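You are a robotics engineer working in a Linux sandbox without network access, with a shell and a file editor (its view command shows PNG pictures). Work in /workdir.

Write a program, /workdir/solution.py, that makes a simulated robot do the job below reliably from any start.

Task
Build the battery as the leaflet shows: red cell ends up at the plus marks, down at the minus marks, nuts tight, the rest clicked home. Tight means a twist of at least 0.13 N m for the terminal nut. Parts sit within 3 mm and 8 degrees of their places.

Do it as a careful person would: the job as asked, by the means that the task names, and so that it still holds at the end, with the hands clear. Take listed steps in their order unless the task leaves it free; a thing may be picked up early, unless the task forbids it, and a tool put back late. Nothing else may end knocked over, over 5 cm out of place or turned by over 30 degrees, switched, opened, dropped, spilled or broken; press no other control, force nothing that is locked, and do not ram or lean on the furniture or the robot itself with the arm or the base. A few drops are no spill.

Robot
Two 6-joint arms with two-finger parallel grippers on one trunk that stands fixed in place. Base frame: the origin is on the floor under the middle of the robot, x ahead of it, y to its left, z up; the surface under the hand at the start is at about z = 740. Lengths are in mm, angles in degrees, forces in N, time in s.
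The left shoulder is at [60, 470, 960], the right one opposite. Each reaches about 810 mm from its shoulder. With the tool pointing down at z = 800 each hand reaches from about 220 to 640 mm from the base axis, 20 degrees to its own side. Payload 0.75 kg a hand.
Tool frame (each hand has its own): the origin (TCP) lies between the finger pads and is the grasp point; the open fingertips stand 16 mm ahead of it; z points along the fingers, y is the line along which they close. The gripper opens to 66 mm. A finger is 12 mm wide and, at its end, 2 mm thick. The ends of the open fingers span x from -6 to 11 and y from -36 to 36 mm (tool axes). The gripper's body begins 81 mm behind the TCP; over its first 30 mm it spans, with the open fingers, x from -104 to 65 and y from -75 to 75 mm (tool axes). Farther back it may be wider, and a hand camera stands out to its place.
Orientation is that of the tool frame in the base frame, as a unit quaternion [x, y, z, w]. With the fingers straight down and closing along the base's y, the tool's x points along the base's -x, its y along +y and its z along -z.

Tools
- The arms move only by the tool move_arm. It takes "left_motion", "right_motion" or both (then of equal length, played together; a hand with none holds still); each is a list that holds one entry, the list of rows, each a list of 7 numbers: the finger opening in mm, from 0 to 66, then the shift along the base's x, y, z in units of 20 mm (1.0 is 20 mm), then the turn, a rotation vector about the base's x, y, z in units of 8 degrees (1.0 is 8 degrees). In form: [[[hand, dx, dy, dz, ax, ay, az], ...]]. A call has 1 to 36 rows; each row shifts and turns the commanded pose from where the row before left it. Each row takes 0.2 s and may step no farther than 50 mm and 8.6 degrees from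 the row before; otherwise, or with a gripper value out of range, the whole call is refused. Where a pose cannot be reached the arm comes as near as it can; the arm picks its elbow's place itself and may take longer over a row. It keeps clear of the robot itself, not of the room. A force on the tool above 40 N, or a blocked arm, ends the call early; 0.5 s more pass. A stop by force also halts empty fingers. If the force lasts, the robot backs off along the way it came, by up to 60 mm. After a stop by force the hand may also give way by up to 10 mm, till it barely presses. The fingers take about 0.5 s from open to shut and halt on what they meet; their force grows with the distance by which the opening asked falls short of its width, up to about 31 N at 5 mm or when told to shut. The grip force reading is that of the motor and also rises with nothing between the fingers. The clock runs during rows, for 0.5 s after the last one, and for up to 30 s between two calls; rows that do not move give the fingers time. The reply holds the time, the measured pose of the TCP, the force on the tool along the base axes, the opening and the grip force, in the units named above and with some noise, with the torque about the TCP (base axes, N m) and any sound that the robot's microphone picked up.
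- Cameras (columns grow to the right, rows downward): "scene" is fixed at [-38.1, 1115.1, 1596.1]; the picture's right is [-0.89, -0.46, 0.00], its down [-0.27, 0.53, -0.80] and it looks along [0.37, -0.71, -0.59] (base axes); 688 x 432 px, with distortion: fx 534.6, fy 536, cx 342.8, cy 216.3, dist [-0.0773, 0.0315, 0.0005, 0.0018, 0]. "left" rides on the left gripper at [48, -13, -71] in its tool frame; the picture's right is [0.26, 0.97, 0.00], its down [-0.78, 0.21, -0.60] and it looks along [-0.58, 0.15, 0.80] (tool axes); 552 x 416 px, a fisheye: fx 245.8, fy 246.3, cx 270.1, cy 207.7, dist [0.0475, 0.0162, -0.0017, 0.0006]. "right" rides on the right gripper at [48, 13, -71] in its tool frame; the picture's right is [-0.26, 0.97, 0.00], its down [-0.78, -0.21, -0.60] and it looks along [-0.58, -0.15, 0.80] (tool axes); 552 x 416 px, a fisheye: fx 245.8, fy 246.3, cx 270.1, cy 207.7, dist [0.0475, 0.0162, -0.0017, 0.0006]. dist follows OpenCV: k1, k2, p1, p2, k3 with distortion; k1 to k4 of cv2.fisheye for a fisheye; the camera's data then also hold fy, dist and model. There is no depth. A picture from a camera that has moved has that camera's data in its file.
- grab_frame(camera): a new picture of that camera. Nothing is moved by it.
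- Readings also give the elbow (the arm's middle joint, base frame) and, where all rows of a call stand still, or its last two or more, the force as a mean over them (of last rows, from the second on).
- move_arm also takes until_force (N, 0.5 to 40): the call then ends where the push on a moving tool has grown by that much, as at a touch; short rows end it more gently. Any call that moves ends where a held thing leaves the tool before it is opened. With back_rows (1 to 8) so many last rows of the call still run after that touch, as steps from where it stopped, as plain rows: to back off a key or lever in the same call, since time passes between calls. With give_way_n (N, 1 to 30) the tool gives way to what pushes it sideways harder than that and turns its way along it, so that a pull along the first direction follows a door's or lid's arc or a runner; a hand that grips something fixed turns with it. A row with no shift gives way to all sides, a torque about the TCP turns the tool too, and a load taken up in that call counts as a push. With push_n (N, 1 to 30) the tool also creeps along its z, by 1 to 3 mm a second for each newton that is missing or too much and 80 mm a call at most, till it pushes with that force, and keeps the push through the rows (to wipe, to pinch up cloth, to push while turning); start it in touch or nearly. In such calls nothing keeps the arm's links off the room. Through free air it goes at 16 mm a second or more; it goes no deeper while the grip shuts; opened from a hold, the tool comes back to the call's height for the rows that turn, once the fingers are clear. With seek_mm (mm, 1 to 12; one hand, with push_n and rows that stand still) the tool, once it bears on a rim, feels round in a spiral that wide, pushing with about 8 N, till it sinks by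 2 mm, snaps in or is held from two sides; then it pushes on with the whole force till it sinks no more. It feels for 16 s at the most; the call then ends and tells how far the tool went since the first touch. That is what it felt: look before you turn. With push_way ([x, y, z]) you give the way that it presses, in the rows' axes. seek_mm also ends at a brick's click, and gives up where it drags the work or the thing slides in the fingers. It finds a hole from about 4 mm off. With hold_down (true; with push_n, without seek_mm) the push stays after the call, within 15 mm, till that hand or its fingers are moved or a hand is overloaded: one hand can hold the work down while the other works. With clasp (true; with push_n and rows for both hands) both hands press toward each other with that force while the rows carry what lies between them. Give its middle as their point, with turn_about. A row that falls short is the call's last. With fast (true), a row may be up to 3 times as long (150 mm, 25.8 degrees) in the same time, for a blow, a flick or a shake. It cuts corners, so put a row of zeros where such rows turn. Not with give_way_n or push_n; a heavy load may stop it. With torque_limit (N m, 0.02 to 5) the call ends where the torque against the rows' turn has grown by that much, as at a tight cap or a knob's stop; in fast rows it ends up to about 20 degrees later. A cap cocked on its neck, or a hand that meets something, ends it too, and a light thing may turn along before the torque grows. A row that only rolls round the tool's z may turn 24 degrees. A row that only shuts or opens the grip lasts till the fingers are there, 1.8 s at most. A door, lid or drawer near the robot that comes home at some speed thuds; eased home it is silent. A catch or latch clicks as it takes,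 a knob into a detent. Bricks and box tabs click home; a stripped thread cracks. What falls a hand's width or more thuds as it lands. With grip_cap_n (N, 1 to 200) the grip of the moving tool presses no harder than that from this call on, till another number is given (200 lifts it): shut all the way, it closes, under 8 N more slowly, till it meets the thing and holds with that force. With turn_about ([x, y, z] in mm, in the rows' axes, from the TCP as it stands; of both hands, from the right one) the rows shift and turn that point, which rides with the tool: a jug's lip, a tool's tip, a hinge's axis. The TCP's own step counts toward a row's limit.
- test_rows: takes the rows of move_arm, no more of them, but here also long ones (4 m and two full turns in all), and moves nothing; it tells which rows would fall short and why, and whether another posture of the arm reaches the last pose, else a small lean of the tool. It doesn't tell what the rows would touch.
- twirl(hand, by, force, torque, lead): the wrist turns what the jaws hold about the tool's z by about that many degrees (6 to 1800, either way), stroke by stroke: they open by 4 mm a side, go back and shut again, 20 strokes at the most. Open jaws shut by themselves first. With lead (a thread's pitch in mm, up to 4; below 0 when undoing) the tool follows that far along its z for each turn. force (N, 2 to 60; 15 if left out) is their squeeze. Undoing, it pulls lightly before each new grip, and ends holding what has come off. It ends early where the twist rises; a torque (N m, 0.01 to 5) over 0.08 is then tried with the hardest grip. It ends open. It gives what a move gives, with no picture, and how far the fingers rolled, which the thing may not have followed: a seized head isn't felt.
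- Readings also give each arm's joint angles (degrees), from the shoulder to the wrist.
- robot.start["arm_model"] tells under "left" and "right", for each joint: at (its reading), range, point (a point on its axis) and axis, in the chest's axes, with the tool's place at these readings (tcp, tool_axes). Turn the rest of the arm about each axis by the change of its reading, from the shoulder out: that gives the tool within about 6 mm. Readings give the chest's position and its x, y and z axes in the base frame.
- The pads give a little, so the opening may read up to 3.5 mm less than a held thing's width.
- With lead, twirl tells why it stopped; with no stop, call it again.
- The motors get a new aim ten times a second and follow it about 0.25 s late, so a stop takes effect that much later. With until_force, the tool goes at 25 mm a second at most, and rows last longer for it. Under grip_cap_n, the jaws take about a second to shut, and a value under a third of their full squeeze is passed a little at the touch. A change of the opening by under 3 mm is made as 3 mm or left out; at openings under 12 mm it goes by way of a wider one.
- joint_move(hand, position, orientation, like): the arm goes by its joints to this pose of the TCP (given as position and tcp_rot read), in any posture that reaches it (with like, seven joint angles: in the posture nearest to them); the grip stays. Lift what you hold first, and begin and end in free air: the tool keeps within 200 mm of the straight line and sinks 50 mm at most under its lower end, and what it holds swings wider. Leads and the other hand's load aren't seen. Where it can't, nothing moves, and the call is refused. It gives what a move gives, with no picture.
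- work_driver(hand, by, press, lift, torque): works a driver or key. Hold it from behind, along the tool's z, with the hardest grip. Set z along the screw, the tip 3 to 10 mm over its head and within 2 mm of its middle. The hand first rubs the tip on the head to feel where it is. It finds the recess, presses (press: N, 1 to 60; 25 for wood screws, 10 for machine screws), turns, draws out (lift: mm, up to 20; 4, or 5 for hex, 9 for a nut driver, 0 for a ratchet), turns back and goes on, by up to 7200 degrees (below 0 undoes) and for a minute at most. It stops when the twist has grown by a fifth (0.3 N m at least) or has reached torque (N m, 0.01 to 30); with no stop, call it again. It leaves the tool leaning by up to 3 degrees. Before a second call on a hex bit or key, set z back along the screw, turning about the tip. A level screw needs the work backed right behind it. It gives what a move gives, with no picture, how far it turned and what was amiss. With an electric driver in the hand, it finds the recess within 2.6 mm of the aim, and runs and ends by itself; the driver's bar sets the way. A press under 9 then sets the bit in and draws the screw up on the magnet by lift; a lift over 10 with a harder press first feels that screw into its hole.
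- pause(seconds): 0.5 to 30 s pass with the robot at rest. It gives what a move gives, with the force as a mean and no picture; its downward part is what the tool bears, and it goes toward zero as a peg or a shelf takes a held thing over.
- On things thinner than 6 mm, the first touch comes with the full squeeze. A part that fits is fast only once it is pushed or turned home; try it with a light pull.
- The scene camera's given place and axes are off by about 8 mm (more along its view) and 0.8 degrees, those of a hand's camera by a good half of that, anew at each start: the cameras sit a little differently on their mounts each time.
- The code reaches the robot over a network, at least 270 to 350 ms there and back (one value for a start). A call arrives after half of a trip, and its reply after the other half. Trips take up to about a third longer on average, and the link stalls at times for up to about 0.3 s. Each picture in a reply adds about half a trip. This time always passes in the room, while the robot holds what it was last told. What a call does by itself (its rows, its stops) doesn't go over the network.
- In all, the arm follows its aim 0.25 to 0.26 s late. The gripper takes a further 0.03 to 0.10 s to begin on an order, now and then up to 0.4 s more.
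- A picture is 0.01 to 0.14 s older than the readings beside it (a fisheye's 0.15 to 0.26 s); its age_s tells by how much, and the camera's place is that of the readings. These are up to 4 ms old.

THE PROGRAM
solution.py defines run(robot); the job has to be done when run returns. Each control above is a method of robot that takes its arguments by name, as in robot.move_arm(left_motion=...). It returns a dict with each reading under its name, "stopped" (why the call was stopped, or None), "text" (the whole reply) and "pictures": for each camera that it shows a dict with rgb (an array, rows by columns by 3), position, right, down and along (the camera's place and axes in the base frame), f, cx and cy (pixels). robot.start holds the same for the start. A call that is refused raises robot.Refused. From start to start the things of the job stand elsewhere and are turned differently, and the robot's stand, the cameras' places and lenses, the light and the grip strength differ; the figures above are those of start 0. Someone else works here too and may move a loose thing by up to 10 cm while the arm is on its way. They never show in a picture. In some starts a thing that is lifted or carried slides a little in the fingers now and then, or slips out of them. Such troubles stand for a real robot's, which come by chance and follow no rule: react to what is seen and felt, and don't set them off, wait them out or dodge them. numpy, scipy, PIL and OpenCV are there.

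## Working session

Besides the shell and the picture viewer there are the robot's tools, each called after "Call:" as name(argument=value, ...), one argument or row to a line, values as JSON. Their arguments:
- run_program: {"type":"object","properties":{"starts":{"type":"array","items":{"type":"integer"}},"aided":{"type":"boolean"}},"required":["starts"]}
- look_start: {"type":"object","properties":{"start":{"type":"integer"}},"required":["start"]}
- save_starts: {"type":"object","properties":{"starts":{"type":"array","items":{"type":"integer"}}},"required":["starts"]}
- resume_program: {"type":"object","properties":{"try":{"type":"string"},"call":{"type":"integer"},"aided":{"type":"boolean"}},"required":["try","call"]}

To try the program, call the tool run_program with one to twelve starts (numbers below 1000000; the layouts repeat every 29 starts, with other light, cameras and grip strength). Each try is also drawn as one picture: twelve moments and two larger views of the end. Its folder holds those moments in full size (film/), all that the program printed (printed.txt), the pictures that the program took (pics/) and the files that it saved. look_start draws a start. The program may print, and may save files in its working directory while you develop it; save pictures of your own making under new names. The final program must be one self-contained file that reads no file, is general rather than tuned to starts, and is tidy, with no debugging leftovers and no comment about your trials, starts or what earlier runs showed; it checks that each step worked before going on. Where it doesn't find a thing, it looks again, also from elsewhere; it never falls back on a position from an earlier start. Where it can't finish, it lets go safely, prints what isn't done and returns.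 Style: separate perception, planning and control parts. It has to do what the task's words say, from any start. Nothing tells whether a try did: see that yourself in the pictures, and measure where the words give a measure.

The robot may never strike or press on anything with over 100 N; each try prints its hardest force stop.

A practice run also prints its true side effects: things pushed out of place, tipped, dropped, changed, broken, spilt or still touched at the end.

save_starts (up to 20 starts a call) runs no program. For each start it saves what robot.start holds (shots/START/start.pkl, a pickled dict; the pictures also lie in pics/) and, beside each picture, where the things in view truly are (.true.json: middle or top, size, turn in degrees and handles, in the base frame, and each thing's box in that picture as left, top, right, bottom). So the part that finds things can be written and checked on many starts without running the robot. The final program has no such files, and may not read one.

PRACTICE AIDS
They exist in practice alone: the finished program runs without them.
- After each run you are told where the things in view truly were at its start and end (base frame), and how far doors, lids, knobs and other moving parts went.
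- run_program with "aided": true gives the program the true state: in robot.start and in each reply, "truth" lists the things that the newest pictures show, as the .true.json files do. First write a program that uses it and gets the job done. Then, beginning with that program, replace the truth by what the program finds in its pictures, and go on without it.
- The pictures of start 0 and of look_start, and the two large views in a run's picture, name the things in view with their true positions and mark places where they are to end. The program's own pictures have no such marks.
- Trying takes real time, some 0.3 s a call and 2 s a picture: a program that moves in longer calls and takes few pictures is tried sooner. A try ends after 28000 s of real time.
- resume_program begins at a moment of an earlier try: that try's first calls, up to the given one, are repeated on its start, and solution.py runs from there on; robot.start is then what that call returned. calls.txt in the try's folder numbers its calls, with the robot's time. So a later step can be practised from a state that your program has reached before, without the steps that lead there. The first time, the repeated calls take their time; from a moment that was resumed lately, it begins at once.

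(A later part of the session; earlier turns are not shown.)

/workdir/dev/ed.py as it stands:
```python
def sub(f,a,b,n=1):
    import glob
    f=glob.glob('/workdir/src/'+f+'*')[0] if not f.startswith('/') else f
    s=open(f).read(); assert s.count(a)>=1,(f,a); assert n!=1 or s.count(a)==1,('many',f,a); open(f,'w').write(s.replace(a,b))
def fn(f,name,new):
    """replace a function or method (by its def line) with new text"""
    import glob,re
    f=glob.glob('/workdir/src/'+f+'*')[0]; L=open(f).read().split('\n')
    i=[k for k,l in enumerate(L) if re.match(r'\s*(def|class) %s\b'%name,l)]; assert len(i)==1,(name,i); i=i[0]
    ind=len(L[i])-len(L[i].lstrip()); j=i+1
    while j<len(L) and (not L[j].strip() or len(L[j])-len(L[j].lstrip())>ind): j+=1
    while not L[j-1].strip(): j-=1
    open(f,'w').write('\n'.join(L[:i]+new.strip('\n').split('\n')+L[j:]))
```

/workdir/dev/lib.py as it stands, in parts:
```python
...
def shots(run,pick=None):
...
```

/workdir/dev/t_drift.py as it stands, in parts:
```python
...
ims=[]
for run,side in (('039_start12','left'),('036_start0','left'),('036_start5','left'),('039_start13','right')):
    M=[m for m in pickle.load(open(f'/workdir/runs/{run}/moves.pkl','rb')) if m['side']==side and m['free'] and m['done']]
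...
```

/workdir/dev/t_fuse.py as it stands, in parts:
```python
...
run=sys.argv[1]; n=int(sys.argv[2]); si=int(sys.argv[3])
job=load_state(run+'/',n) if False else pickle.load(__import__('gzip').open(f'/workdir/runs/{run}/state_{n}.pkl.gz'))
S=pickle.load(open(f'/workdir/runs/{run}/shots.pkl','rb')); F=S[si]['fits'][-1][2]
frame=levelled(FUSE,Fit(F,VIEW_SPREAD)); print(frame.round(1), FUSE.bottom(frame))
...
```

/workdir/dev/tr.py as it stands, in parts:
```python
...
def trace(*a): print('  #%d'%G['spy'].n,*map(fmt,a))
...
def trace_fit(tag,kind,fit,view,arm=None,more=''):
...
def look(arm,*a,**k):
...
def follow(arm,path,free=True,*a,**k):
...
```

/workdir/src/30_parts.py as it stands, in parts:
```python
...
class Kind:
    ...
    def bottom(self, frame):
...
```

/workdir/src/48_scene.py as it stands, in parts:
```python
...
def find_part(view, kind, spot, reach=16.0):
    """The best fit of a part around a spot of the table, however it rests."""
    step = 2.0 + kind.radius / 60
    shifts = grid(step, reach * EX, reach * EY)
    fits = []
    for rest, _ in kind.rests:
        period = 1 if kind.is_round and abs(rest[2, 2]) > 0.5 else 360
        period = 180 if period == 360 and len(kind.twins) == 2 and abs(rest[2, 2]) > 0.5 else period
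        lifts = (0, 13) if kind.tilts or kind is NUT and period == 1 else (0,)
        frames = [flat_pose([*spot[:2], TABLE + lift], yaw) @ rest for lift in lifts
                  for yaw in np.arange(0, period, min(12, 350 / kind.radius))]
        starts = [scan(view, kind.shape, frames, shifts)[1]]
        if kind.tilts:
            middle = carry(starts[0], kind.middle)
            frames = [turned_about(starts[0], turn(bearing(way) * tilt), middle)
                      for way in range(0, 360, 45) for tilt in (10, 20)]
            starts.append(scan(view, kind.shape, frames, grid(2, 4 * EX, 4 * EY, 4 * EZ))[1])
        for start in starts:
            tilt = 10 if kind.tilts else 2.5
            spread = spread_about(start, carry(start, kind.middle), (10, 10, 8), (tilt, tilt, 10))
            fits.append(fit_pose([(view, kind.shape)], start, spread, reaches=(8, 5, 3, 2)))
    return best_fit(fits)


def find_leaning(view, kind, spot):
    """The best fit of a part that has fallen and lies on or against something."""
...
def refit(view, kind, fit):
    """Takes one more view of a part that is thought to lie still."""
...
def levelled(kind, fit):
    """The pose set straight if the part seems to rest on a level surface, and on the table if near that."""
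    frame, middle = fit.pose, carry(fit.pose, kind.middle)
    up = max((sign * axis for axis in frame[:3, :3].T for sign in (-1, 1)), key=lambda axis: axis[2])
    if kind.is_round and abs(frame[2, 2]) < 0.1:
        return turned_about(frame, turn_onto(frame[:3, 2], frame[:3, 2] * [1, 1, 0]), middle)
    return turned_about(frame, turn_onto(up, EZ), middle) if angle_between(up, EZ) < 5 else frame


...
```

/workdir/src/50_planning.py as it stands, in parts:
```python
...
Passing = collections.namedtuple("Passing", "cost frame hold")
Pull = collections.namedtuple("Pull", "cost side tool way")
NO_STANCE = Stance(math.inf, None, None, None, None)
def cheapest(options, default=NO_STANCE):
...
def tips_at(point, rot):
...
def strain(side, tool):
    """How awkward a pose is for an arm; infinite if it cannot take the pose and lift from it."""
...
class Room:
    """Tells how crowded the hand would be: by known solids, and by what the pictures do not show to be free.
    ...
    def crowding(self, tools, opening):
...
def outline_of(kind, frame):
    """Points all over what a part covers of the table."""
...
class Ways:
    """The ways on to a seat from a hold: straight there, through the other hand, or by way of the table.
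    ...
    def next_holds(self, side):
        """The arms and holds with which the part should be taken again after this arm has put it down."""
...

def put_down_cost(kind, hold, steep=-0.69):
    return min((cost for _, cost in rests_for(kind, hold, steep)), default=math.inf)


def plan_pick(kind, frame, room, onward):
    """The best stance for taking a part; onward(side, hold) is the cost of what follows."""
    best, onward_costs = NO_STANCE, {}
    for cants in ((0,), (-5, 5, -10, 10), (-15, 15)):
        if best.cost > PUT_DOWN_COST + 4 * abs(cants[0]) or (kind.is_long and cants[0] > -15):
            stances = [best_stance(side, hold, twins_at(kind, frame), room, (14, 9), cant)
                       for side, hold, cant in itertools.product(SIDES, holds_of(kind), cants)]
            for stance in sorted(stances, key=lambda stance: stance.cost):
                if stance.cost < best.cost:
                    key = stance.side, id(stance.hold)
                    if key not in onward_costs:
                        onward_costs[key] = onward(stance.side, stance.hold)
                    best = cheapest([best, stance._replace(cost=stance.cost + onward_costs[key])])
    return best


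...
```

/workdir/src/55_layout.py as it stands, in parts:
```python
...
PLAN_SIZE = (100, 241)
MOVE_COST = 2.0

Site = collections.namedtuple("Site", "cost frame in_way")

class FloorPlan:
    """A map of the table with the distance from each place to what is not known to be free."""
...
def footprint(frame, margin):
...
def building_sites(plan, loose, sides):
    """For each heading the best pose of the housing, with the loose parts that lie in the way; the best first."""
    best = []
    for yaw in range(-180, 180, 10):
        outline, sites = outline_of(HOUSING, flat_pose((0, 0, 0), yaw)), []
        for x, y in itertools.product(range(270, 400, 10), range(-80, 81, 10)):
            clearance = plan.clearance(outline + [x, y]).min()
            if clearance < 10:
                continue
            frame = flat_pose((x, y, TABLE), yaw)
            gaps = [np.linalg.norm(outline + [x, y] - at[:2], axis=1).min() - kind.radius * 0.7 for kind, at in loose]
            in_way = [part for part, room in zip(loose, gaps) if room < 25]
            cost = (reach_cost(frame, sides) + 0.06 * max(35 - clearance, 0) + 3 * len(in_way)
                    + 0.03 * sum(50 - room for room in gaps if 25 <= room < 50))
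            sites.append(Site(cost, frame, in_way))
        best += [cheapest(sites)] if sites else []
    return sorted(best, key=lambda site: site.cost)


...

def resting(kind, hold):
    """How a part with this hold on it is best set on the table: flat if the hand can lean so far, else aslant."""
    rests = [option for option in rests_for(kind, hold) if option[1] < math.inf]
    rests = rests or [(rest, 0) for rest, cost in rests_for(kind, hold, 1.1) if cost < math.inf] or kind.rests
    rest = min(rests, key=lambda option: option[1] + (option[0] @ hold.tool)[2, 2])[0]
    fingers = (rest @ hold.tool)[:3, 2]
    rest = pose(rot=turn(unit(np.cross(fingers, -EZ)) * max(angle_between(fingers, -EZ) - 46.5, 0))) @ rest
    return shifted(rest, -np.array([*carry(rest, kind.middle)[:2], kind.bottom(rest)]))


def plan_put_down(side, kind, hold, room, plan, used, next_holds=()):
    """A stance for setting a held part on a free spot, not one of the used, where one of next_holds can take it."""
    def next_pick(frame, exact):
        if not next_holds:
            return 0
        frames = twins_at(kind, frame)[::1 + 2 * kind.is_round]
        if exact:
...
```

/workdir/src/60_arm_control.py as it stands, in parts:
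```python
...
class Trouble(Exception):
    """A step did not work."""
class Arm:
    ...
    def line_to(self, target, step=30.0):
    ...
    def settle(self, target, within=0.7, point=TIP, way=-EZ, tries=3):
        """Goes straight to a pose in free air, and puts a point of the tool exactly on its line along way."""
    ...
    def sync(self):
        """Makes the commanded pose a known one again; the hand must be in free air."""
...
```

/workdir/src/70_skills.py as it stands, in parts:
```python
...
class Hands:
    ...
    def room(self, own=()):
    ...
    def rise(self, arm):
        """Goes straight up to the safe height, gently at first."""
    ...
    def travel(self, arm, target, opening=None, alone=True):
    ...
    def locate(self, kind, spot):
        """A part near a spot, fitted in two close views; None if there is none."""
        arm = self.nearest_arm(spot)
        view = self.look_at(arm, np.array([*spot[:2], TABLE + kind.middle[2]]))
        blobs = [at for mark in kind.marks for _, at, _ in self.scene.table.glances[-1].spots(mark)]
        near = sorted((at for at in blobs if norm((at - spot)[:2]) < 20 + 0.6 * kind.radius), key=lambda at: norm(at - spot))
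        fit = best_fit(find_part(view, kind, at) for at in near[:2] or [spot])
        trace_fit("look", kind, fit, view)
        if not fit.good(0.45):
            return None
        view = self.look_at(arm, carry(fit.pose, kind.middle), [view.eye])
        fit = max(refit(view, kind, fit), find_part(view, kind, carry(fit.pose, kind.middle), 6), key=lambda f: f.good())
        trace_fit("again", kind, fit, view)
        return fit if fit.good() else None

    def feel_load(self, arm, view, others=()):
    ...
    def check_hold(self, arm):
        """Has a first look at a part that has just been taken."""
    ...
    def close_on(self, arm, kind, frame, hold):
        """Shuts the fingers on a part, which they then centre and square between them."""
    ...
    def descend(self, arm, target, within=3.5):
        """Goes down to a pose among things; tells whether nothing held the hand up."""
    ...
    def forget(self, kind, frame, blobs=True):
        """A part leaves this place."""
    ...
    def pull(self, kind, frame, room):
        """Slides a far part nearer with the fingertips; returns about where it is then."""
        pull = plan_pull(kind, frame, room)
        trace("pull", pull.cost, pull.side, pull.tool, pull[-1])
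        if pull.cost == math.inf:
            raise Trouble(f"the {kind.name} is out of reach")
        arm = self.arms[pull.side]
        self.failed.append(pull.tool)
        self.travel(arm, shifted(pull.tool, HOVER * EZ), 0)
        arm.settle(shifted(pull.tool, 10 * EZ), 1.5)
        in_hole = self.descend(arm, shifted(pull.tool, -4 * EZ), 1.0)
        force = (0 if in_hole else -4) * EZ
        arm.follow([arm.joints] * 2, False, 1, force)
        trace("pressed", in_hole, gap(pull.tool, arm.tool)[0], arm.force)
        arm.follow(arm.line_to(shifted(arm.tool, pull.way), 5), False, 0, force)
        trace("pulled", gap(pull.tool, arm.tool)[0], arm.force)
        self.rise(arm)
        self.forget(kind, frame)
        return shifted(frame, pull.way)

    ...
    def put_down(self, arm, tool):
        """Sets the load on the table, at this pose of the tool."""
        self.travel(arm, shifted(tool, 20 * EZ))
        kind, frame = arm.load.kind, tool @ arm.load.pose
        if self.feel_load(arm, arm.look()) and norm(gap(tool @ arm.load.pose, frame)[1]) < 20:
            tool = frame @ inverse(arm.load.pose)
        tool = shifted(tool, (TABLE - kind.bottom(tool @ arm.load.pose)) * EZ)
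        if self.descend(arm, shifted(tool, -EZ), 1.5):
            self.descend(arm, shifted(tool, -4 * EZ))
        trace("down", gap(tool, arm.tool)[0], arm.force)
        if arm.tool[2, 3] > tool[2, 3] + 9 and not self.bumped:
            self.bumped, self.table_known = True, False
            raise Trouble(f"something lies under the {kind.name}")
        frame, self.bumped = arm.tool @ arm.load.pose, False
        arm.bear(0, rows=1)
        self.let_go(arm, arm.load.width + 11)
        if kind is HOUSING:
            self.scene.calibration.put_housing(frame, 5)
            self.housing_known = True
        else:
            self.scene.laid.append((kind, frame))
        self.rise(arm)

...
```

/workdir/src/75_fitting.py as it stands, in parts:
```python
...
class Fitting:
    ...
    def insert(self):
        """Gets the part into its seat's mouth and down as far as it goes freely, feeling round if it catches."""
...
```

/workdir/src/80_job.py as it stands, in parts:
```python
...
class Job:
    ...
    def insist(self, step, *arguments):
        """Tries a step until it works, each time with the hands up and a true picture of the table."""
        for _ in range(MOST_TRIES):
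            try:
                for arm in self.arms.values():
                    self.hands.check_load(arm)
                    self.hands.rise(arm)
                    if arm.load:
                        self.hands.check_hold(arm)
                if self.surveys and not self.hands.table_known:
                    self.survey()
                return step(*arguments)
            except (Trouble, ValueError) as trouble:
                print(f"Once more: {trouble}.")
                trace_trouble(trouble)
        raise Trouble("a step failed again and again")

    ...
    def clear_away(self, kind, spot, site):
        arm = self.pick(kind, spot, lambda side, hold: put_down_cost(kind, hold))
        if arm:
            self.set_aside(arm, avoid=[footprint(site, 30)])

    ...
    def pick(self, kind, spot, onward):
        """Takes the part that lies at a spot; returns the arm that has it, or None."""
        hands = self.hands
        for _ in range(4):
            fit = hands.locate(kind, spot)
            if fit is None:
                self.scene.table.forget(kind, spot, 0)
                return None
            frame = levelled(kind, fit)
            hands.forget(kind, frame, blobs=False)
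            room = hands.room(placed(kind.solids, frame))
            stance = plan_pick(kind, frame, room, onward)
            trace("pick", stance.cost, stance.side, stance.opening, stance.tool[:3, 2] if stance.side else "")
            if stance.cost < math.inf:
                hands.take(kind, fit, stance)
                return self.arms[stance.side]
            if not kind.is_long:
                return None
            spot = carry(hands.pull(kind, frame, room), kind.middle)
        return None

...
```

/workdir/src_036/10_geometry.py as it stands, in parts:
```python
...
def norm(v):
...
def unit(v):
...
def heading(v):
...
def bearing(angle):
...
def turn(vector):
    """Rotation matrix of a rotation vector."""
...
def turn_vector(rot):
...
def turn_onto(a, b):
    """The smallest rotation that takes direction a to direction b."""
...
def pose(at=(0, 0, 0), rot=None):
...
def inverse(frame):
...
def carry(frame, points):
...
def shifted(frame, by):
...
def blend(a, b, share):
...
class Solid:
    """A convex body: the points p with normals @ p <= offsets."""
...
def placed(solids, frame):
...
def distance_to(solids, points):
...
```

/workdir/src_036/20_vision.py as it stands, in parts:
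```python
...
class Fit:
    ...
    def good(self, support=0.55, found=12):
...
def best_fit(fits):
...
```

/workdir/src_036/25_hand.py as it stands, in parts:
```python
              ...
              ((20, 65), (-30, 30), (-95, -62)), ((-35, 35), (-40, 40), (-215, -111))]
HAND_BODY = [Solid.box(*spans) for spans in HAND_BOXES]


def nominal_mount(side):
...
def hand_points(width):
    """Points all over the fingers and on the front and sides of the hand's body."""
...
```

```bash
cd /workdir; grep -H -B3 -A4 " pull " runs/03[0-8]*/log.txt | grep -v "Once more" | cut -c1-200 | head -60
```

```text
runs/036_start1/log.txt-== checkpoint 59 ready t=126 real 119
runs/036_start1/log.txt-  #59 here 288.5 sites 4632 [(np.float64(15.3), array([300., -20.]), -70, []), (np.float64(15.4), array([300., -20.]), -60, []), (np.float64(15.5), array([310., -20.]), -60, []
runs/036_start1/log.txt-  #59 stance inf None None
runs/036_start1/log.txt:  #59 pull 0.9 left [-0.8 0.5 0.2 570.5 0.5 0.9 -0.1 127.4 -0.3 0.0 -1.0 799.4 0.0 0.0 0.0 1.0] [-23.7 32.3 0.0]
runs/036_start1/log.txt-  #65 pressed False [2.0 -2.1 2.9] [-0.6 0.8 8.8]
runs/036_start1/log.txt-  #66 pulled [-25.3 30.7 -3.2] [4.4 -3.2 -1.8]
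runs/036_start1/log.txt-!! #67 Trouble the housing had to be pulled nearer | place_housing:127 move_housing:137
--
runs/036_start1/log.txt-  #97 housing left 0.97 316 [-0.9 1.4 -0.9 -0.4 -0.2 -0.5] H [602.7 109.5 165.4] off [0.3 -0.2 0.1 -1.2 -1.2 0.2]
runs/036_start1/log.txt-  #97 here 300.8 sites 4635 [(np.float64(9.5), array([300., -30.]), -70, []), (np.float64(9.6), array([300., -30.]), -60, []), (np.float64(9.7), array([310., -30.]), -60, [])]
runs/036_start1/log.txt-  #97 stance inf None None
runs/036_start1/log.txt:  #97 pull 0.9 left [-0.4 0.9 0.2 558.3 0.8 0.5 -0.4 111.3 -0.5 0.0 -0.9 798.7 0.0 0.0 0.0 1.0] [-33.3 22.1 0.0]
runs/036_start1/log.txt-  #103 pressed False [4.0 -1.5 2.1] [3.9 -2.6 5.0]
runs/036_start1/log.txt-  #104 pulled [-27.6 19.6 1.9] [8.3 -5.2 0.1]
runs/036_start1/log.txt-!! #105 Trouble the housing had to be pulled nearer | place_housing:127 move_housing:137
--
runs/036_start10/log.txt-  #513 look spacer s151 sup 0.88 152 [620.2 17.3 747.7] err [1.2 -6.7 1.7] tilt 1/0 yaw -0.7 
runs/036_start10/log.txt-  #515 again spacer s152 sup 0.95 134 [619.4 17.7 747.4] err [0.4 -6.3 1.4] tilt 0/0 yaw -0.6 
runs/036_start10/log.txt-  #515 pick inf None None 
runs/036_start10/log.txt:  #515 pull 2.7 left [-0.4 0.9 0.4 633.1 0.6 0.5 -0.6 63.1 -0.7 0.0 -0.7 761.8 0.0 0.0 0.0 1.0] [-94.6 32.5 0.0]
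runs/036_start10/log.txt-  #521 pressed False [2.5 -2.1 4.0] [1.0 -1.1 8.4]
runs/036_start10/log.txt-** #522 moved cell spacer [545.  58. 747.] 95.0 0
runs/036_start10/log.txt-  #522 pulled [-86.7 36.3 4.4] [6.9 -4.4 -0.1]
runs/036_start10/log.txt-  #526 look spacer s153 sup 0.89 150 [544.5 53.9 749.4] err [1.5 -5.1 3.4] tilt 1/0 yaw -0.6 
--
runs/036_start6/log.txt-== checkpoint 59 ready t=126 real 118
runs/036_start6/log.txt-  #59 here 225.2 sites 4641 [(np.float64(10.2), array([290., -30.]), -70, []), (np.float64(10.3), array([300., -30.]), -70, []), (np.float64(10.4), array([290., -30.]), -80, []
runs/036_start6/log.txt-  #59 stance inf None None
runs/036_start6/log.txt:  #59 pull 2.6 left [-0.4 0.9 0.4 607.6 0.6 0.5 -0.6 77.0 -0.7 0.0 -0.7 796.9 0.0 0.0 0.0 1.0] [-14.6 78.7 0.0]
runs/036_start6/log.txt-  #65 pressed False [1.6 -4.9 6.1] [0.4 0.2 7.7]
runs/036_start6/log.txt-  #66 pulled [-20.1 74.2 -8.5] [6.8 -3.2 -3.4]
runs/036_start6/log.txt-!! #67 Trouble the housing had to be pulled nearer | place_housing:127 move_housing:137
--
runs/036_start9/log.txt-== checkpoint 59 ready t=129 real 121
runs/036_start9/log.txt-  #59 here 267.9 sites 4639 [(np.float64(17.0), array([270., -50.]), -80, []), (np.float64(17.3), array([280., -30.]), -80, ['disc', 'fuse']), (np.float64(17.5), array([280., -
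runs/036_start9/log.txt-  #59 stance inf None None
runs/036_start9/log.txt:  #59 pull 4.6 left [-0.7 0.3 0.7 610.1 0.2 1.0 -0.2 99.5 -0.7 0.0 -0.7 796.9 0.0 0.0 0.0 1.0] [-80.1 59.9 0.0]
runs/036_start9/log.txt-  #65 pressed False [3.8 -1.7 5.2] [1.0 -0.9 6.3]
runs/036_start9/log.txt-** #66 moved battery cell [398. 168. 751.] -119.0 90
runs/036_start9/log.txt-  #66 pulled [-82.1 56.7 -6.5] [3.9 -2.9 -5.4]
```

```bash
cd /workdir/dev; python3 - <<'E'
from ed import *
sub('48_scene','''    return best_fit(fits)


def find_leaning''','''    fit = best_fit(fits)
    if kind is HOUSING or fit.good(0.72):
        return fit
    leaning = find_leaning(view, kind, spot)
    return leaning if leaning.good(0.7) and leaning.merit > fit.merit + 0.08 else fit


def find_leaning''')
sub('48_scene','''    """The pose set straight if the part seems to rest on a level surface, and on the table if near that."""''','''    """The pose set straight if the part seems to rest on a level surface."""''')
sub('70_skills','''        trace_fit("again", kind, fit, view)
''','''        trace_fit("again", kind, fit, view)
        fit.pose = shifted(fit.pose, max(TABLE - kind.bottom(levelled(kind, fit)), 0) * EZ)
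''')
sub('25_hand','''HAND_BODY = [Solid.box(*spans) for spans in HAND_BOXES]
''','''HAND_BODY = [Solid.box(*spans) for spans in HAND_BOXES]
BODY_CORNERS = np.vstack([solid.corners for solid in HAND_BODY])
''')
fn('50_planning','rests_for','''
def fits_over_table(tool, steep=-0.69):
    """Whether the hand can have this pose over the plane z = 0, with its fingers side by side."""
    return tool[2, 2] < steep and abs(tool[2, 1]) < 0.1 and carry(tool, BODY_CORNERS)[:, 2].min() > 6.5
''')
fn('50_planning','put_down_cost','''
def put_down_cost(kind, hold, steep=-0.69):
    """The cost of the best rest in which a hand with this hold can have a part on the table."""
    costs = (cost for rest, cost in kind.rests for twin in kind.twins if fits_over_table(rest @ twin @ hold.tool, steep))
    return min(costs, default=math.inf)
''')
fn('55_layout','resting','''
def resting(kind, hold):
    """How a part with this hold on it is best set on the table: flat if the hand can lean so far, else aslant."""
    options = []
    for (rest, cost), twin in itertools.product(kind.rests, kind.twins):
        fingers = (rest @ twin @ hold.tool)[:3, 2]
        for slant in range(0, 181, 3):
            frame = pose(rot=turn(unit(np.cross(fingers, -EZ)) * slant)) @ rest @ twin
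            lowest = min(kind.bottom(frame), carry(frame @ hold.tool, hand_points(round(hold.width + 10)))[:, 2].min())
            frame = shifted(frame, -np.array([*carry(frame, kind.middle)[:2], lowest]))
            tool = frame @ hold.tool
            if tool[2, 2] < -0.68 and carry(tool, BODY_CORNERS)[:, 2].min() > 7.5:
                options.append((cost + 1.5 * slant + tool[2, 2] + 60 * max(abs(tool[2, 1]) - 0.1, 0), frame))
                break
    return min(options, key=lambda option: option[0])[1]
''')
sub('70_skills','''        tool = shifted(tool, (TABLE - kind.bottom(tool @ arm.load.pose)) * EZ)
''','''        tool = shifted(tool, (TABLE - carry(tool, arm.outline)[:, 2].min()) * EZ)
''')
sub('50_planning','Pull = collections.namedtuple("Pull", "cost side tool way")','Pull = collections.namedtuple("Pull", "cost side start end way")')
fn('50_planning','plan_pull','''
def hooks(kind, frame, way, rot):
    """Poses in which the shut fingertips can slide a part one way: in one of its holes, or close behind it."""
    if kind is SPACER:
        return [tips_at(carry(frame, (x - BLOCK_MIDDLE, y, 3)), rot) for x, y in HOLES]
    solids, fingers = placed(kind.solids, frame), hand_points(0)
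    height = max(carry(frame, kind.corners)[:, 2].max() - 11, TABLE + 4)
    middle = np.array([*carry(frame, kind.middle)[:2], height])
    tools = (tips_at(middle - back * way, rot) for back in range(0, 400, 2))
    return [next(tool for tool in tools if distance_to(solids, carry(tool, fingers)).min() > 4)]


def pulls_by(side, kind, frame, room):
    """The ways in which an arm can slide a part; the hand straightens up as it comes nearer."""
    outward = heading(carry(frame, kind.middle) - SHOULDER[side])
    outline = np.insert(outline_of(kind, frame), 2, TABLE + 2, 1)
    rots = [turn(EZ * outward) @ turn(-EY * lean) @ DOWN @ turn(EZ * roll)
            for lean in (0, 20, 30, 37, 43, 49, 55) for roll in range(0, 360, 90)]
    for way in (bearing(outward + angle) for angle in range(0, 360, 30)):
        tools = [tool for rot in rots for tool in hooks(kind, frame, way, rot) if strain(side, tool) < math.inf]
        if not tools:
            continue
        costs = room.crowding(tools, 0) + [strain(side, tool) + 2 * tool[2, 2] for tool in tools]
        start = tools[costs.argmin()]
        for length, share in itertools.product((40, 70, 100), (0, 0.5)):
            end = tips_at(carry(start, TIP) + length * way, turn(share * gap(start, start_up(start))[1]) @ start[:3, :3])
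            swept = np.vstack([outline + part * (length + 15) * way for part in (0.35, 0.7, 1.0)])
            blocked = room.blocked(swept) | (distance_to(room.solids, swept) < 5)
            cost = (costs.min() + strain(side, end) + room.crowding([blend(start, end, 0.5), end], 0).sum()
                    + 30 * blocked.mean() + 0.02 * length - share)
            yield Pull(cost, side, start, end, length * way)


def plan_pull(kind, frame, room):
    """How to slide a part that cannot be taken to where it can, or at least nearer."""
    def guess(pull):
        return 0.06 * max(norm((carry(frame, kind.middle) + pull.way - SHOULDER[pull.side])[:2]) - 560, 0)

    def taking(pull):
        after = shifted(frame, pull.way)
        there = Room(room.table, room.solids, room.own + placed(kind.solids, after))
        return min(plan_pick(kind, after, there, lambda *_: 0, ((0,),)).cost, 12) + guess(pull)

    pulls = [pull for side in SIDES for pull in pulls_by(side, kind, frame, room) if pull.cost < math.inf]
    pulls = sorted(pulls, key=lambda pull: pull.cost + guess(pull))[:30]
    return cheapest(pull._replace(cost=pull.cost + taking(pull)) for pull in pulls)
''')
sub('50_planning','''            end = tips_at(carry(start, TIP) + length * way, turn(share * gap(start, start_up(start))[1]) @ start[:3, :3])
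''','''            end = tips_at(carry(start, TIP) + length * way, turn(share * straighten) @ start[:3, :3])
''')
sub('50_planning','''        start = tools[costs.argmin()]
''','''        start = tools[costs.argmin()]
        straighten = turn_vector(turn_onto(start[:3, 2], -EZ))
''')
sub('50_planning','def plan_pick(kind, frame, room, onward):','def plan_pick(kind, frame, room, onward, cant_sets=((0,), (-5, 5, -10, 10), (-15, 15))):')
sub('50_planning','    for cants in ((0,), (-5, 5, -10, 10), (-15, 15)):','    for cants in cant_sets:')
fn('70_skills','take','''
    def come_over(self, arm, kind, fit, tool, opening):
        """Brings the fingers close over a pose that was planned for a part; returns the part's pose and that one anew."""
        before = levelled(kind, fit)
        self.travel(arm, shifted(tool, HOVER * EZ), opening)
        view = self.look(arm)
        fit = refit(view, kind, fit)
        trace_fit("hover", kind, fit, view)
        if not fit.good(0.5) or norm(carry(fit.pose, kind.middle) - carry(before, kind.middle)) > 9:
            self.table_known = False
            raise Trouble(f"the {kind.name} is no longer where it was")
        frame = levelled(kind, fit)
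        target = frame @ inverse(before) @ tool
        floor = np.clip(kind.bottom(frame), TABLE - 3, TABLE + 5)
        target[2, 3] += max(floor + 0.5 - carry(target, hand_points(round(opening)))[:, 2].min(), 0)
        arm.settle(shifted(target, 18 * EZ), 1.2)
        return frame, target

    def take(self, kind, fit, stance):
        """Takes a part from the table and lifts it."""
        arm, planned = self.arms[stance.side], levelled(kind, fit)
        twin = min(kind.twins, key=lambda twin: norm(gap(planned @ twin @ stance.hold.tool, stance.tool)[1]))
        self.failed.append(stance.tool)
        frame, target = self.come_over(arm, kind, fit, stance.tool, stance.opening)
        if not self.descend(arm, target):
            raise Trouble(f"something is in the way at the {kind.name}")
        self.close_on(arm, kind, frame, stance.hold._replace(tool=twin @ stance.hold.tool))
        self.failed.pop()
        self.forget(kind, frame)
        self.rise(arm)
        self.check_hold(arm)
''')
fn('70_skills','pull','''
    def pull(self, kind, fit, pull):
        """Slides a part with the shut fingertips; returns about where its middle is then."""
        arm = self.arms[pull.side]
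        self.failed.append(pull.start)
        frame, start = self.come_over(arm, kind, fit, pull.start, 0)
        force = (0 if self.descend(arm, start, 1.5) else -4) * EZ
        trace("hooked", gap(start, arm.tool)[0], arm.force)
        arm.follow([arm.joints] * 2 + arm.line_to(start @ inverse(pull.start) @ pull.end, 5), False, 0, force)
        trace("pulled", gap(start, arm.tool)[0], arm.force)
        self.rise(arm)
        self.forget(kind, frame)
        return carry(frame, kind.middle) + 0.85 * pull.way
''')
sub('80_job','''            if not kind.is_long:
                return None
            spot = carry(hands.pull(kind, frame, room), kind.middle)
''','''            pull = plan_pull(kind, frame, room)
            trace("pull", pull.cost, pull.side, *(pull[2:] if pull.side else ()))
            if pull.cost == math.inf:
                return None
            spot = hands.pull(kind, fit, pull)
''')
sub('55_layout','''            gaps = [np.linalg.norm(outline + [x, y] - at[:2], axis=1).min() - kind.radius * 0.7 for kind, at in loose]
''','''            gaps = [np.linalg.norm(outline + [x, y] - at[:2], axis=1).min() - ROOM_TO_TAKE.get(kind, 0.7 * kind.radius)
                    for kind, at in loose]
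''')
sub('55_layout','MOVE_COST = 2.0\n','MOVE_COST = 2.0\nROOM_TO_TAKE = {FUSE: 58, CAP: 28}\n')
sub('80_job','''                    self.hands.rise(arm)
                    if arm.load:
                        self.hands.check_hold(arm)''','''                    self.hands.rise(arm)
                    if not arm.parked:
                        arm.sync()
                    if arm.load:
                        self.hands.check_hold(arm)''')
E
grep -n "rests_for\|plan_touch" ../src/*.py
cat > t_pull.py <<'E'
from tr import *
import gzip
def st(run,n): return pickle.load(gzip.open(f'/workdir/runs/{run}/state_{n}.pkl.gz'))
for run,n,si,kind in (('039_start14',848,214,COVER),('039_start14',848,232,COVER),('039_start13',969,238,FUSE),('039_start16',891,213,FUSE)):
    job=st(run,n); S=pickle.load(open(f'/workdir/runs/{run}/shots.pkl','rb')); F=S[si]['fits'][-1][2]
    frame=levelled(kind,Fit(F,VIEW_SPREAD)); frame=shifted(frame,max(TABLE-kind.bottom(frame),0)*EZ)
    h=job.hands; room=h.room(placed(kind.solids,frame)); ways=Ways(next(s for s in SEATS if s.kind is kind),job.scene.housing,h.room())
    s=plan_pick(kind,frame,room,ways.cost); print(run,carry(frame,kind.middle),'pick',s.cost,s.side and s.tool[:3,2])
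    t=time.time(); p=plan_pull(kind,frame,room); print('  pull %.1f'%p.cost,p.side,*([carry(p.start,TIP),p.start[:3,2],p.start[:3,0],carry(p.end,TIP),p.end[:3,2],p.way] if p.side else []),'%.1fs'%(time.time()-t))
job=st('039_start20',550 if 0 else sorted(int(f.split('_')[-1][:-7]) for f in _g.glob('/workdir/runs/039_start20/state_*'))[-1]) if 0 else None
import glob
n=max(int(f.split('_')[-1][:-7]) for f in glob.glob('/workdir/runs/039_start20/state_*')); job=st('039_start20',n)
S=pickle.load(open('/workdir/runs/039_start20/shots.pkl','rb')); s=S[174]; P=inverse(s['tool'])@s['fits'][-1][2]
hold=Hold(inverse(P),20.5,0); r=resting(NUT,hold); print(r.round(2),(r@hold.tool).round(2))
h=job.hands; room=h.room(); ways=Ways(SEATS[11],job.scene.housing,room)
x=plan_put_down('right',NUT,hold,room,FloorPlan(room,avoid=[footprint(job.scene.housing,25)]),[],ways.next_holds('right')); print(x.cost,x.tool, put_down_cost(NUT,hold))
E
python3 t_pull.py
```

```text
../src/50_planning.py:225:def plan_touch(point, room, sides=SIDES):
../src/70_skills.py:304:        stance = plan_touch(carry(self.scene.housing, top + 4 * EZ), self.room())
039_start14 [ 694.34 -155.98  756.1 ] pick inf None
  pull 25.5 right [ 689.74 -227.83  760.1 ] [ 0.54  0.27 -0.8 ] [-0.72 -0.35 -0.6 ] [ 692.3  -187.91  760.1 ] [ 0.54  0.27 -0.8 ] [ 2.56 39.92  0.  ] 1.6s
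039_start14 [ 721.96 -199.59  755.67] pick inf None
  pull 30.2 right [ 695.01 -234.36  759.67] [ 0.56  0.23 -0.8 ] [-0.74 -0.3  -0.6 ] [ 719.51 -202.75  759.67] [ 0.56  0.23 -0.8 ] [24.51 31.61  0.  ] 1.4s
039_start13 [254.11 -98.49 744.5 ] pick inf None
  pull inf None 1.1s
039_start16 [ 373.95 -142.38  744.5 ] pick 8.781543765718983 [ 0.3   0.71 -0.64]
  pull -1.3 right [ 402.75 -134.    744.  ] [ 0.  0. -1.] [-0.69 -0.72  0.  ] [ 364.35 -145.17  744.  ] [ 0.  0. -1.] [-38.41 -11.17   0.  ] 3.6s
[[ 1.    0.    0.05 -0.35]
 [ 0.    1.   -0.01  0.1 ]
 [-0.05  0.01  1.    0.33]
 [ 0.    0.    0.    1.  ]] [[  0.72  -0.26   0.64 -11.82]
 [ -0.19  -0.97  -0.17   3.21]
 [  0.66   0.    -0.75  16.65]
 [  0.     0.     0.     1.  ]]
3.0008726161671437 [[  -0.43    0.82   -0.38  486.99]
 [   0.61    0.57    0.54 -480.05]
 [   0.66    0.     -0.75  756.65]
 [   0.      0.      0.      1.  ]] 6
```

```bash
cd /workdir; ls; wc -l src/*.py; cat dev/t_pull.py; cat dev/tr.py
```

```text
dev
pics
runs
shots
solution.py
src
src_036
start0
tmp
    15 src/00_head.py
   156 src/10_geometry.py
    93 src/15_arm.py
   394 src/20_vision.py
    72 src/25_hand.py
   193 src/30_parts.py
    55 src/40_calibration.py
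   101 src/45_survey.py
   170 src/48_scene.py
   320 src/50_planning.py
   127 src/55_layout.py
   205 src/60_arm_control.py
   323 src/70_skills.py
   153 src/75_fitting.py
   100 src/77_screwing.py
   282 src/80_job.py
  2759 total
from tr import *
import gzip
def st(run,n): return pickle.load(gzip.open(f'/workdir/runs/{run}/state_{n}.pkl.gz'))
for run,n,si,kind in (('039_start14',848,214,COVER),('039_start14',848,232,COVER),('039_start13',969,238,FUSE),('039_start16',891,213,FUSE)):
    job=st(run,n); S=pickle.load(open(f'/workdir/runs/{run}/shots.pkl','rb')); F=S[si]['fits'][-1][2]
    frame=levelled(kind,Fit(F,VIEW_SPREAD)); frame=shifted(frame,max(TABLE-kind.bottom(frame),0)*EZ)
    h=job.hands; room=h.room(placed(kind.solids,frame)); ways=Ways(next(s for s in SEATS if s.kind is kind),job.scene.housing,h.room())
    s=plan_pick(kind,frame,room,ways.cost); print(run,carry(frame,kind.middle),'pick',s.cost,s.side and s.tool[:3,2])
    t=time.time(); p=plan_pull(kind,frame,room); print('  pull %.1f'%p.cost,p.side,*([carry(p.start,TIP),p.start[:3,2],p.start[:3,0],carry(p.end,TIP),p.end[:3,2],p.way] if p.side else []),'%.1fs'%(time.time()-t))
job=st('039_start20',550 if 0 else sorted(int(f.split('_')[-1][:-7]) for f in _g.glob('/workdir/runs/039_start20/state_*'))[-1]) if 0 else None
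import glob
n=max(int(f.split('_')[-1][:-7]) for f in glob.glob('/workdir/runs/039_start20/state_*')); job=st('039_start20',n)
S=pickle.load(open('/workdir/runs/039_start20/shots.pkl','rb')); s=S[174]; P=inverse(s['tool'])@s['fits'][-1][2]
hold=Hold(inverse(P),20.5,0); r=resting(NUT,hold); print(r.round(2),(r@hold.tool).round(2))
h=job.hands; room=h.room(); ways=Ways(SEATS[11],job.scene.housing,room)
x=plan_put_down('right',NUT,hold,room,FloorPlan(room,avoid=[footprint(job.scene.housing,25)]),[],ways.next_holds('right')); print(x.cost,x.tool, put_down_cost(NUT,hold))
"""development logging around the real program"""
from lib import *
import lib, copyreg, os, traceback
def extra(o):
    return [l for l in o['text'].split('\n') if not l.startswith(('left_','right_','chest','t:','left joints','right joints'))]
class Spy:
    def __init__(s,robot,n=0):
        s.r=robot; s.start=robot.start; s.Refused=robot.Refused; s.n=n; s.truth=robot.start.get('truth'); s.t=0
    def watch(s,truth):
        last=s.__dict__.setdefault('last',{}); job=G.get('job')
        if not job: return
        tips=[a.tool[:3,3] for a in job.arms.values()]
        for t in truth:
            c=np.array(t['centre']); old=last.setdefault(t['name'],[])
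            if s.n>1 and old and min(norm(c-o) for o in old)>6 and min(norm(c-p) for p in tips)>90 and norm((c-job.scene.housing[:3,3])[:2])>(0 if 'hous' in t['name'] else 90) and s.__dict__.get('seen_'+t['name'],0)>=(8 if t['name']=='battery cell' else 2 if ('nut' in t['name'] or 'disc' in t['name']) else 1):
                print('** #%d moved'%s.n,t['name'],c,t['yaw'],t['tilt'])
            if not old or min(norm(c-o) for o in old)>6: old.append(c); s.__dict__['seen_'+t['name']]=len(old)
    def __getattr__(s,name):
        if name.startswith('__'): raise AttributeError(name)
        f=getattr(s.r,name)
        def g(**k):
            o=f(**k); s.n+=1
            if o.get('truth'): s.truth=o['truth']; s.watch(o['truth'])
            if name=='grab_frame': s.last_pic=o['pictures']
            else:
                s.t=o.get('t',s.t)
                if extra(o) or o['stopped']: print('   #%d'%s.n,name,o.get('t'),[e[:110] for e in extra(o)] or o['stopped'])
            return o
        return g
G=dict(spy=None,shots=[])
NAMES=dict(housing='battery housing',cell='battery cell',spacer='cell spacer',disc='copper contact disc',nut='terminal nut',cover='battery cover',board='balance board',fuse='blade fuse',cap='socket cap')
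def fmt(a):
    if isinstance(a,np.ndarray): return '['+' '.join('%.1f'%x for x in a.ravel())+']'
    if isinstance(a,(float,np.floating)): return '%.1f'%a
    return str(a)
def trace(*a): print('  #%d'%G['spy'].n,*map(fmt,a))
def true_of(kind,frame):
    T=[t for t in G['spy'].truth or [] if NAMES[kind.name] in t['name']]
    if not T: return ''
    m=carry(frame,kind.middle); t=min(T,key=lambda t:norm(m-t['centre']))
    return 'err '+fmt(m-t['centre'])+' tilt %.0f/%s'%(angle_between(frame[:3,2],EZ),t['tilt'])+('' if kind.is_round else ' yaw %.1f'%wrap(heading(frame[:3,0])-t['yaw'],180))
def trace_fit(tag,kind,fit,view,arm=None,more=''):
    F=fit.pose if arm is None else arm.tool@fit.pose
    trace(tag,kind.name,'s%d'%(len(G['shots'])-1),'sup %.2f'%fit.support,fit.found,carry(F,kind.middle),true_of(kind,F),more)
    G['shots'][-1].setdefault('fits',[]).append((tag,kind.name,F,fit.support))
lib.trace=trace; lib.trace_fit=trace_fit
_look=Arm.look
def look(arm,*a,**k):
    v=_look(arm,*a,**k); r=G['spy']; p=dict(r.last_pic[arm.side]); p['rgb']=cv2.imencode('.jpg',p['rgb'],[1,97,cv2.IMWRITE_JPEG_SAMPLING_FACTOR,cv2.IMWRITE_JPEG_SAMPLING_FACTOR_444])[1]
    G['shots'].append(dict(tag='',side=arm.side,pic=p,tool=arm.tool,mount=arm.mount,mat=arm.mat,width=arm.width,motors=arm.motors,truth=r.truth,n=r.n,
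        load=arm.load and (arm.load.kind.name,arm.load.pose),fitted=[SEATS.index(s) for s in G['job'].scene.fitted],H=G['job'].scene.housing)); return v
Arm.look=look
KINDS={k.name:k for k in (HOUSING,)+LOOSE_KINDS}
def _kind(n): return KINDS[n]
def _seat(i): return SEATS[i]
def _none(): return None
copyreg.pickle(Kind,lambda k:(_kind,(k.name,))); copyreg.pickle(Seat,lambda s:(_seat,(SEATS.index(s),))); copyreg.pickle(Spy,lambda s:(_none,()))
def checkpoint(tag=''):
    job=G['job']; rig=job.hands.rig; reply=rig.reply; rig.reply={'text':''}
    import gzip
    with gzip.open('state_%d.pkl.gz'%G['spy'].n,'wb',1) as f: pickle.dump(job,f)
    rig.reply=reply; print('== checkpoint',G['spy'].n,tag,'t=%.0f'%G['spy'].t,'real %.0f'%(time.time()-G['t0']))
lib.checkpoint=checkpoint
def trace_trouble(t):
    tb=traceback.extract_tb(t.__traceback__); print('!! #%d'%G['spy'].n,type(t).__name__,t,'|',' '.join('%s:%d'%(f.name,f.lineno) for f in tb[1:]))
lib.trace_trouble=trace_trouble
def whole(robot,run=None,n=0):
    job=begin(robot,run,n)
    try:
        try:
            if run is None: job.build()
            else:
                if not job.scene.fitted: job.insist(job.place_housing); checkpoint('placed')
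                for seat in SEATS[len(job.scene.fitted):]:
                    job.set_in=job.fastened=False; job.used_spots=[]; job.insist(job.complete,seat); job.scene.fitted.append(seat); checkpoint(seat.name)
        except Trouble as t: print('!! giving up',t)
        job.stand_back(); print('RESULT',len(job.scene.fitted),'clicks',job.hands.rig.clicks,'cpu %.0f'%time.process_time())
    except Exception: traceback.print_exc(file=sys.stdout); print('RESULT crash')
    finally: finish()
def load_state(run,n):
    import gzip
    job=pickle.load(gzip.open(_g.glob(f'/workdir/runs/{run}*/state_{n}.pkl.gz')[0]))
    job.__dict__.setdefault('used_spots',[]); job.hands.__dict__.setdefault('bumped',False); return job
import glob as _g
def begin(robot,run=None,n=0):
    sys.stdout=open('log.txt','w',buffering=1); G['spy']=spy=Spy(robot,n); G['t0']=time.time()
    if run is None: job=Job(spy)
    else:
        job=load_state(run,n); job.hands.rig.robot=spy
    G['job']=job; return job
def finish():
    pickle.dump(G.get('moves'),open('moves.pkl','wb')); pickle.dump(G['shots'],open('shots.pkl','wb')); print('calls',G['spy'].n,'t',G['spy'].t,'real %.0f'%(time.time()-G['t0']))
def state(*names):
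    G['spy'].grab_frame(camera='scene')
    for t in G['spy'].truth:
        if any(n in t['name'] for n in names): print('   truth',t['name'],t['centre'],t['yaw'],t['tilt'],t['foot_top_z'])
def overlay(run,pick,cols=4,scale=2.5,size=90):
    S=shots(run,pick); ims=[]
    for i,s in zip(pick,S):
        v=s['view']; sets=[]; c=v.size/2; sc=Scene(); sc.fitted=[SEATS[k] for k in s['fitted']]
        for tag,name,F,sup in s.get('fits',[]):
            k=KINDS[name]; shape=sc.assembly_shape if name=='housing' else k.shape
            others=placed(KINDS[s['load'][0]].solids,s['tool']@s['load'][1]) if s['load'] and name=='housing' else ()
            e=visible_edges(v,shape,F,others); sets.append((v.project(carry(F,e.points)),(255,0,255) if name!='housing' else (0,0,255)))
            if name!='housing' or len(sets)==1: c=v.project(carry(F,k.middle))
        c=np.clip(c,size,np.maximum(v.size-size,size))
        ims.append(label(draw(v,sets,scale,(c[0]-size,c[1]-size,c[0]+size,c[1]+size)),'%d %s'%(i,[(f[0],f[1],round(f[3],2)) for f in s.get('fits',[])])))
    sheet(ims,cols)
_follow=Arm.follow
def follow(arm,path,free=True,*a,**k):
    q0=arm.joints; m0=arm.motors; c0=joints_for(arm.side,arm.aim,m0); d=_follow(arm,path,free,*a,**k)
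    G.setdefault('moves',[]).append(dict(side=arm.side,free=free,done=d,n=G['spy'].n,before=m0,c0=c0,path=np.array(path[-6:])-arm.offsets,cmd=joints_for(arm.side,arm.aim,arm.motors),after=arm.motors,bias=arm.bias,strain=arm.strain,load=arm.load and arm.load.kind.name,F=arm.force))
    if G.get('verbose'):
        T=forward(arm.side,path[-1]); s,w=gap(T,arm.tool)
        trace('     mv',arm.side[0],'free' if free else 'cont',len(path),'by',gap(forward(arm.side,q0),T)[0],'res',s,w,'dq',(arm.joints-path[-1])*10,'F',arm.force,'span %.0f'%norm(wrist_of(arm.side,T)))
    return d
Arm.follow=follow
```

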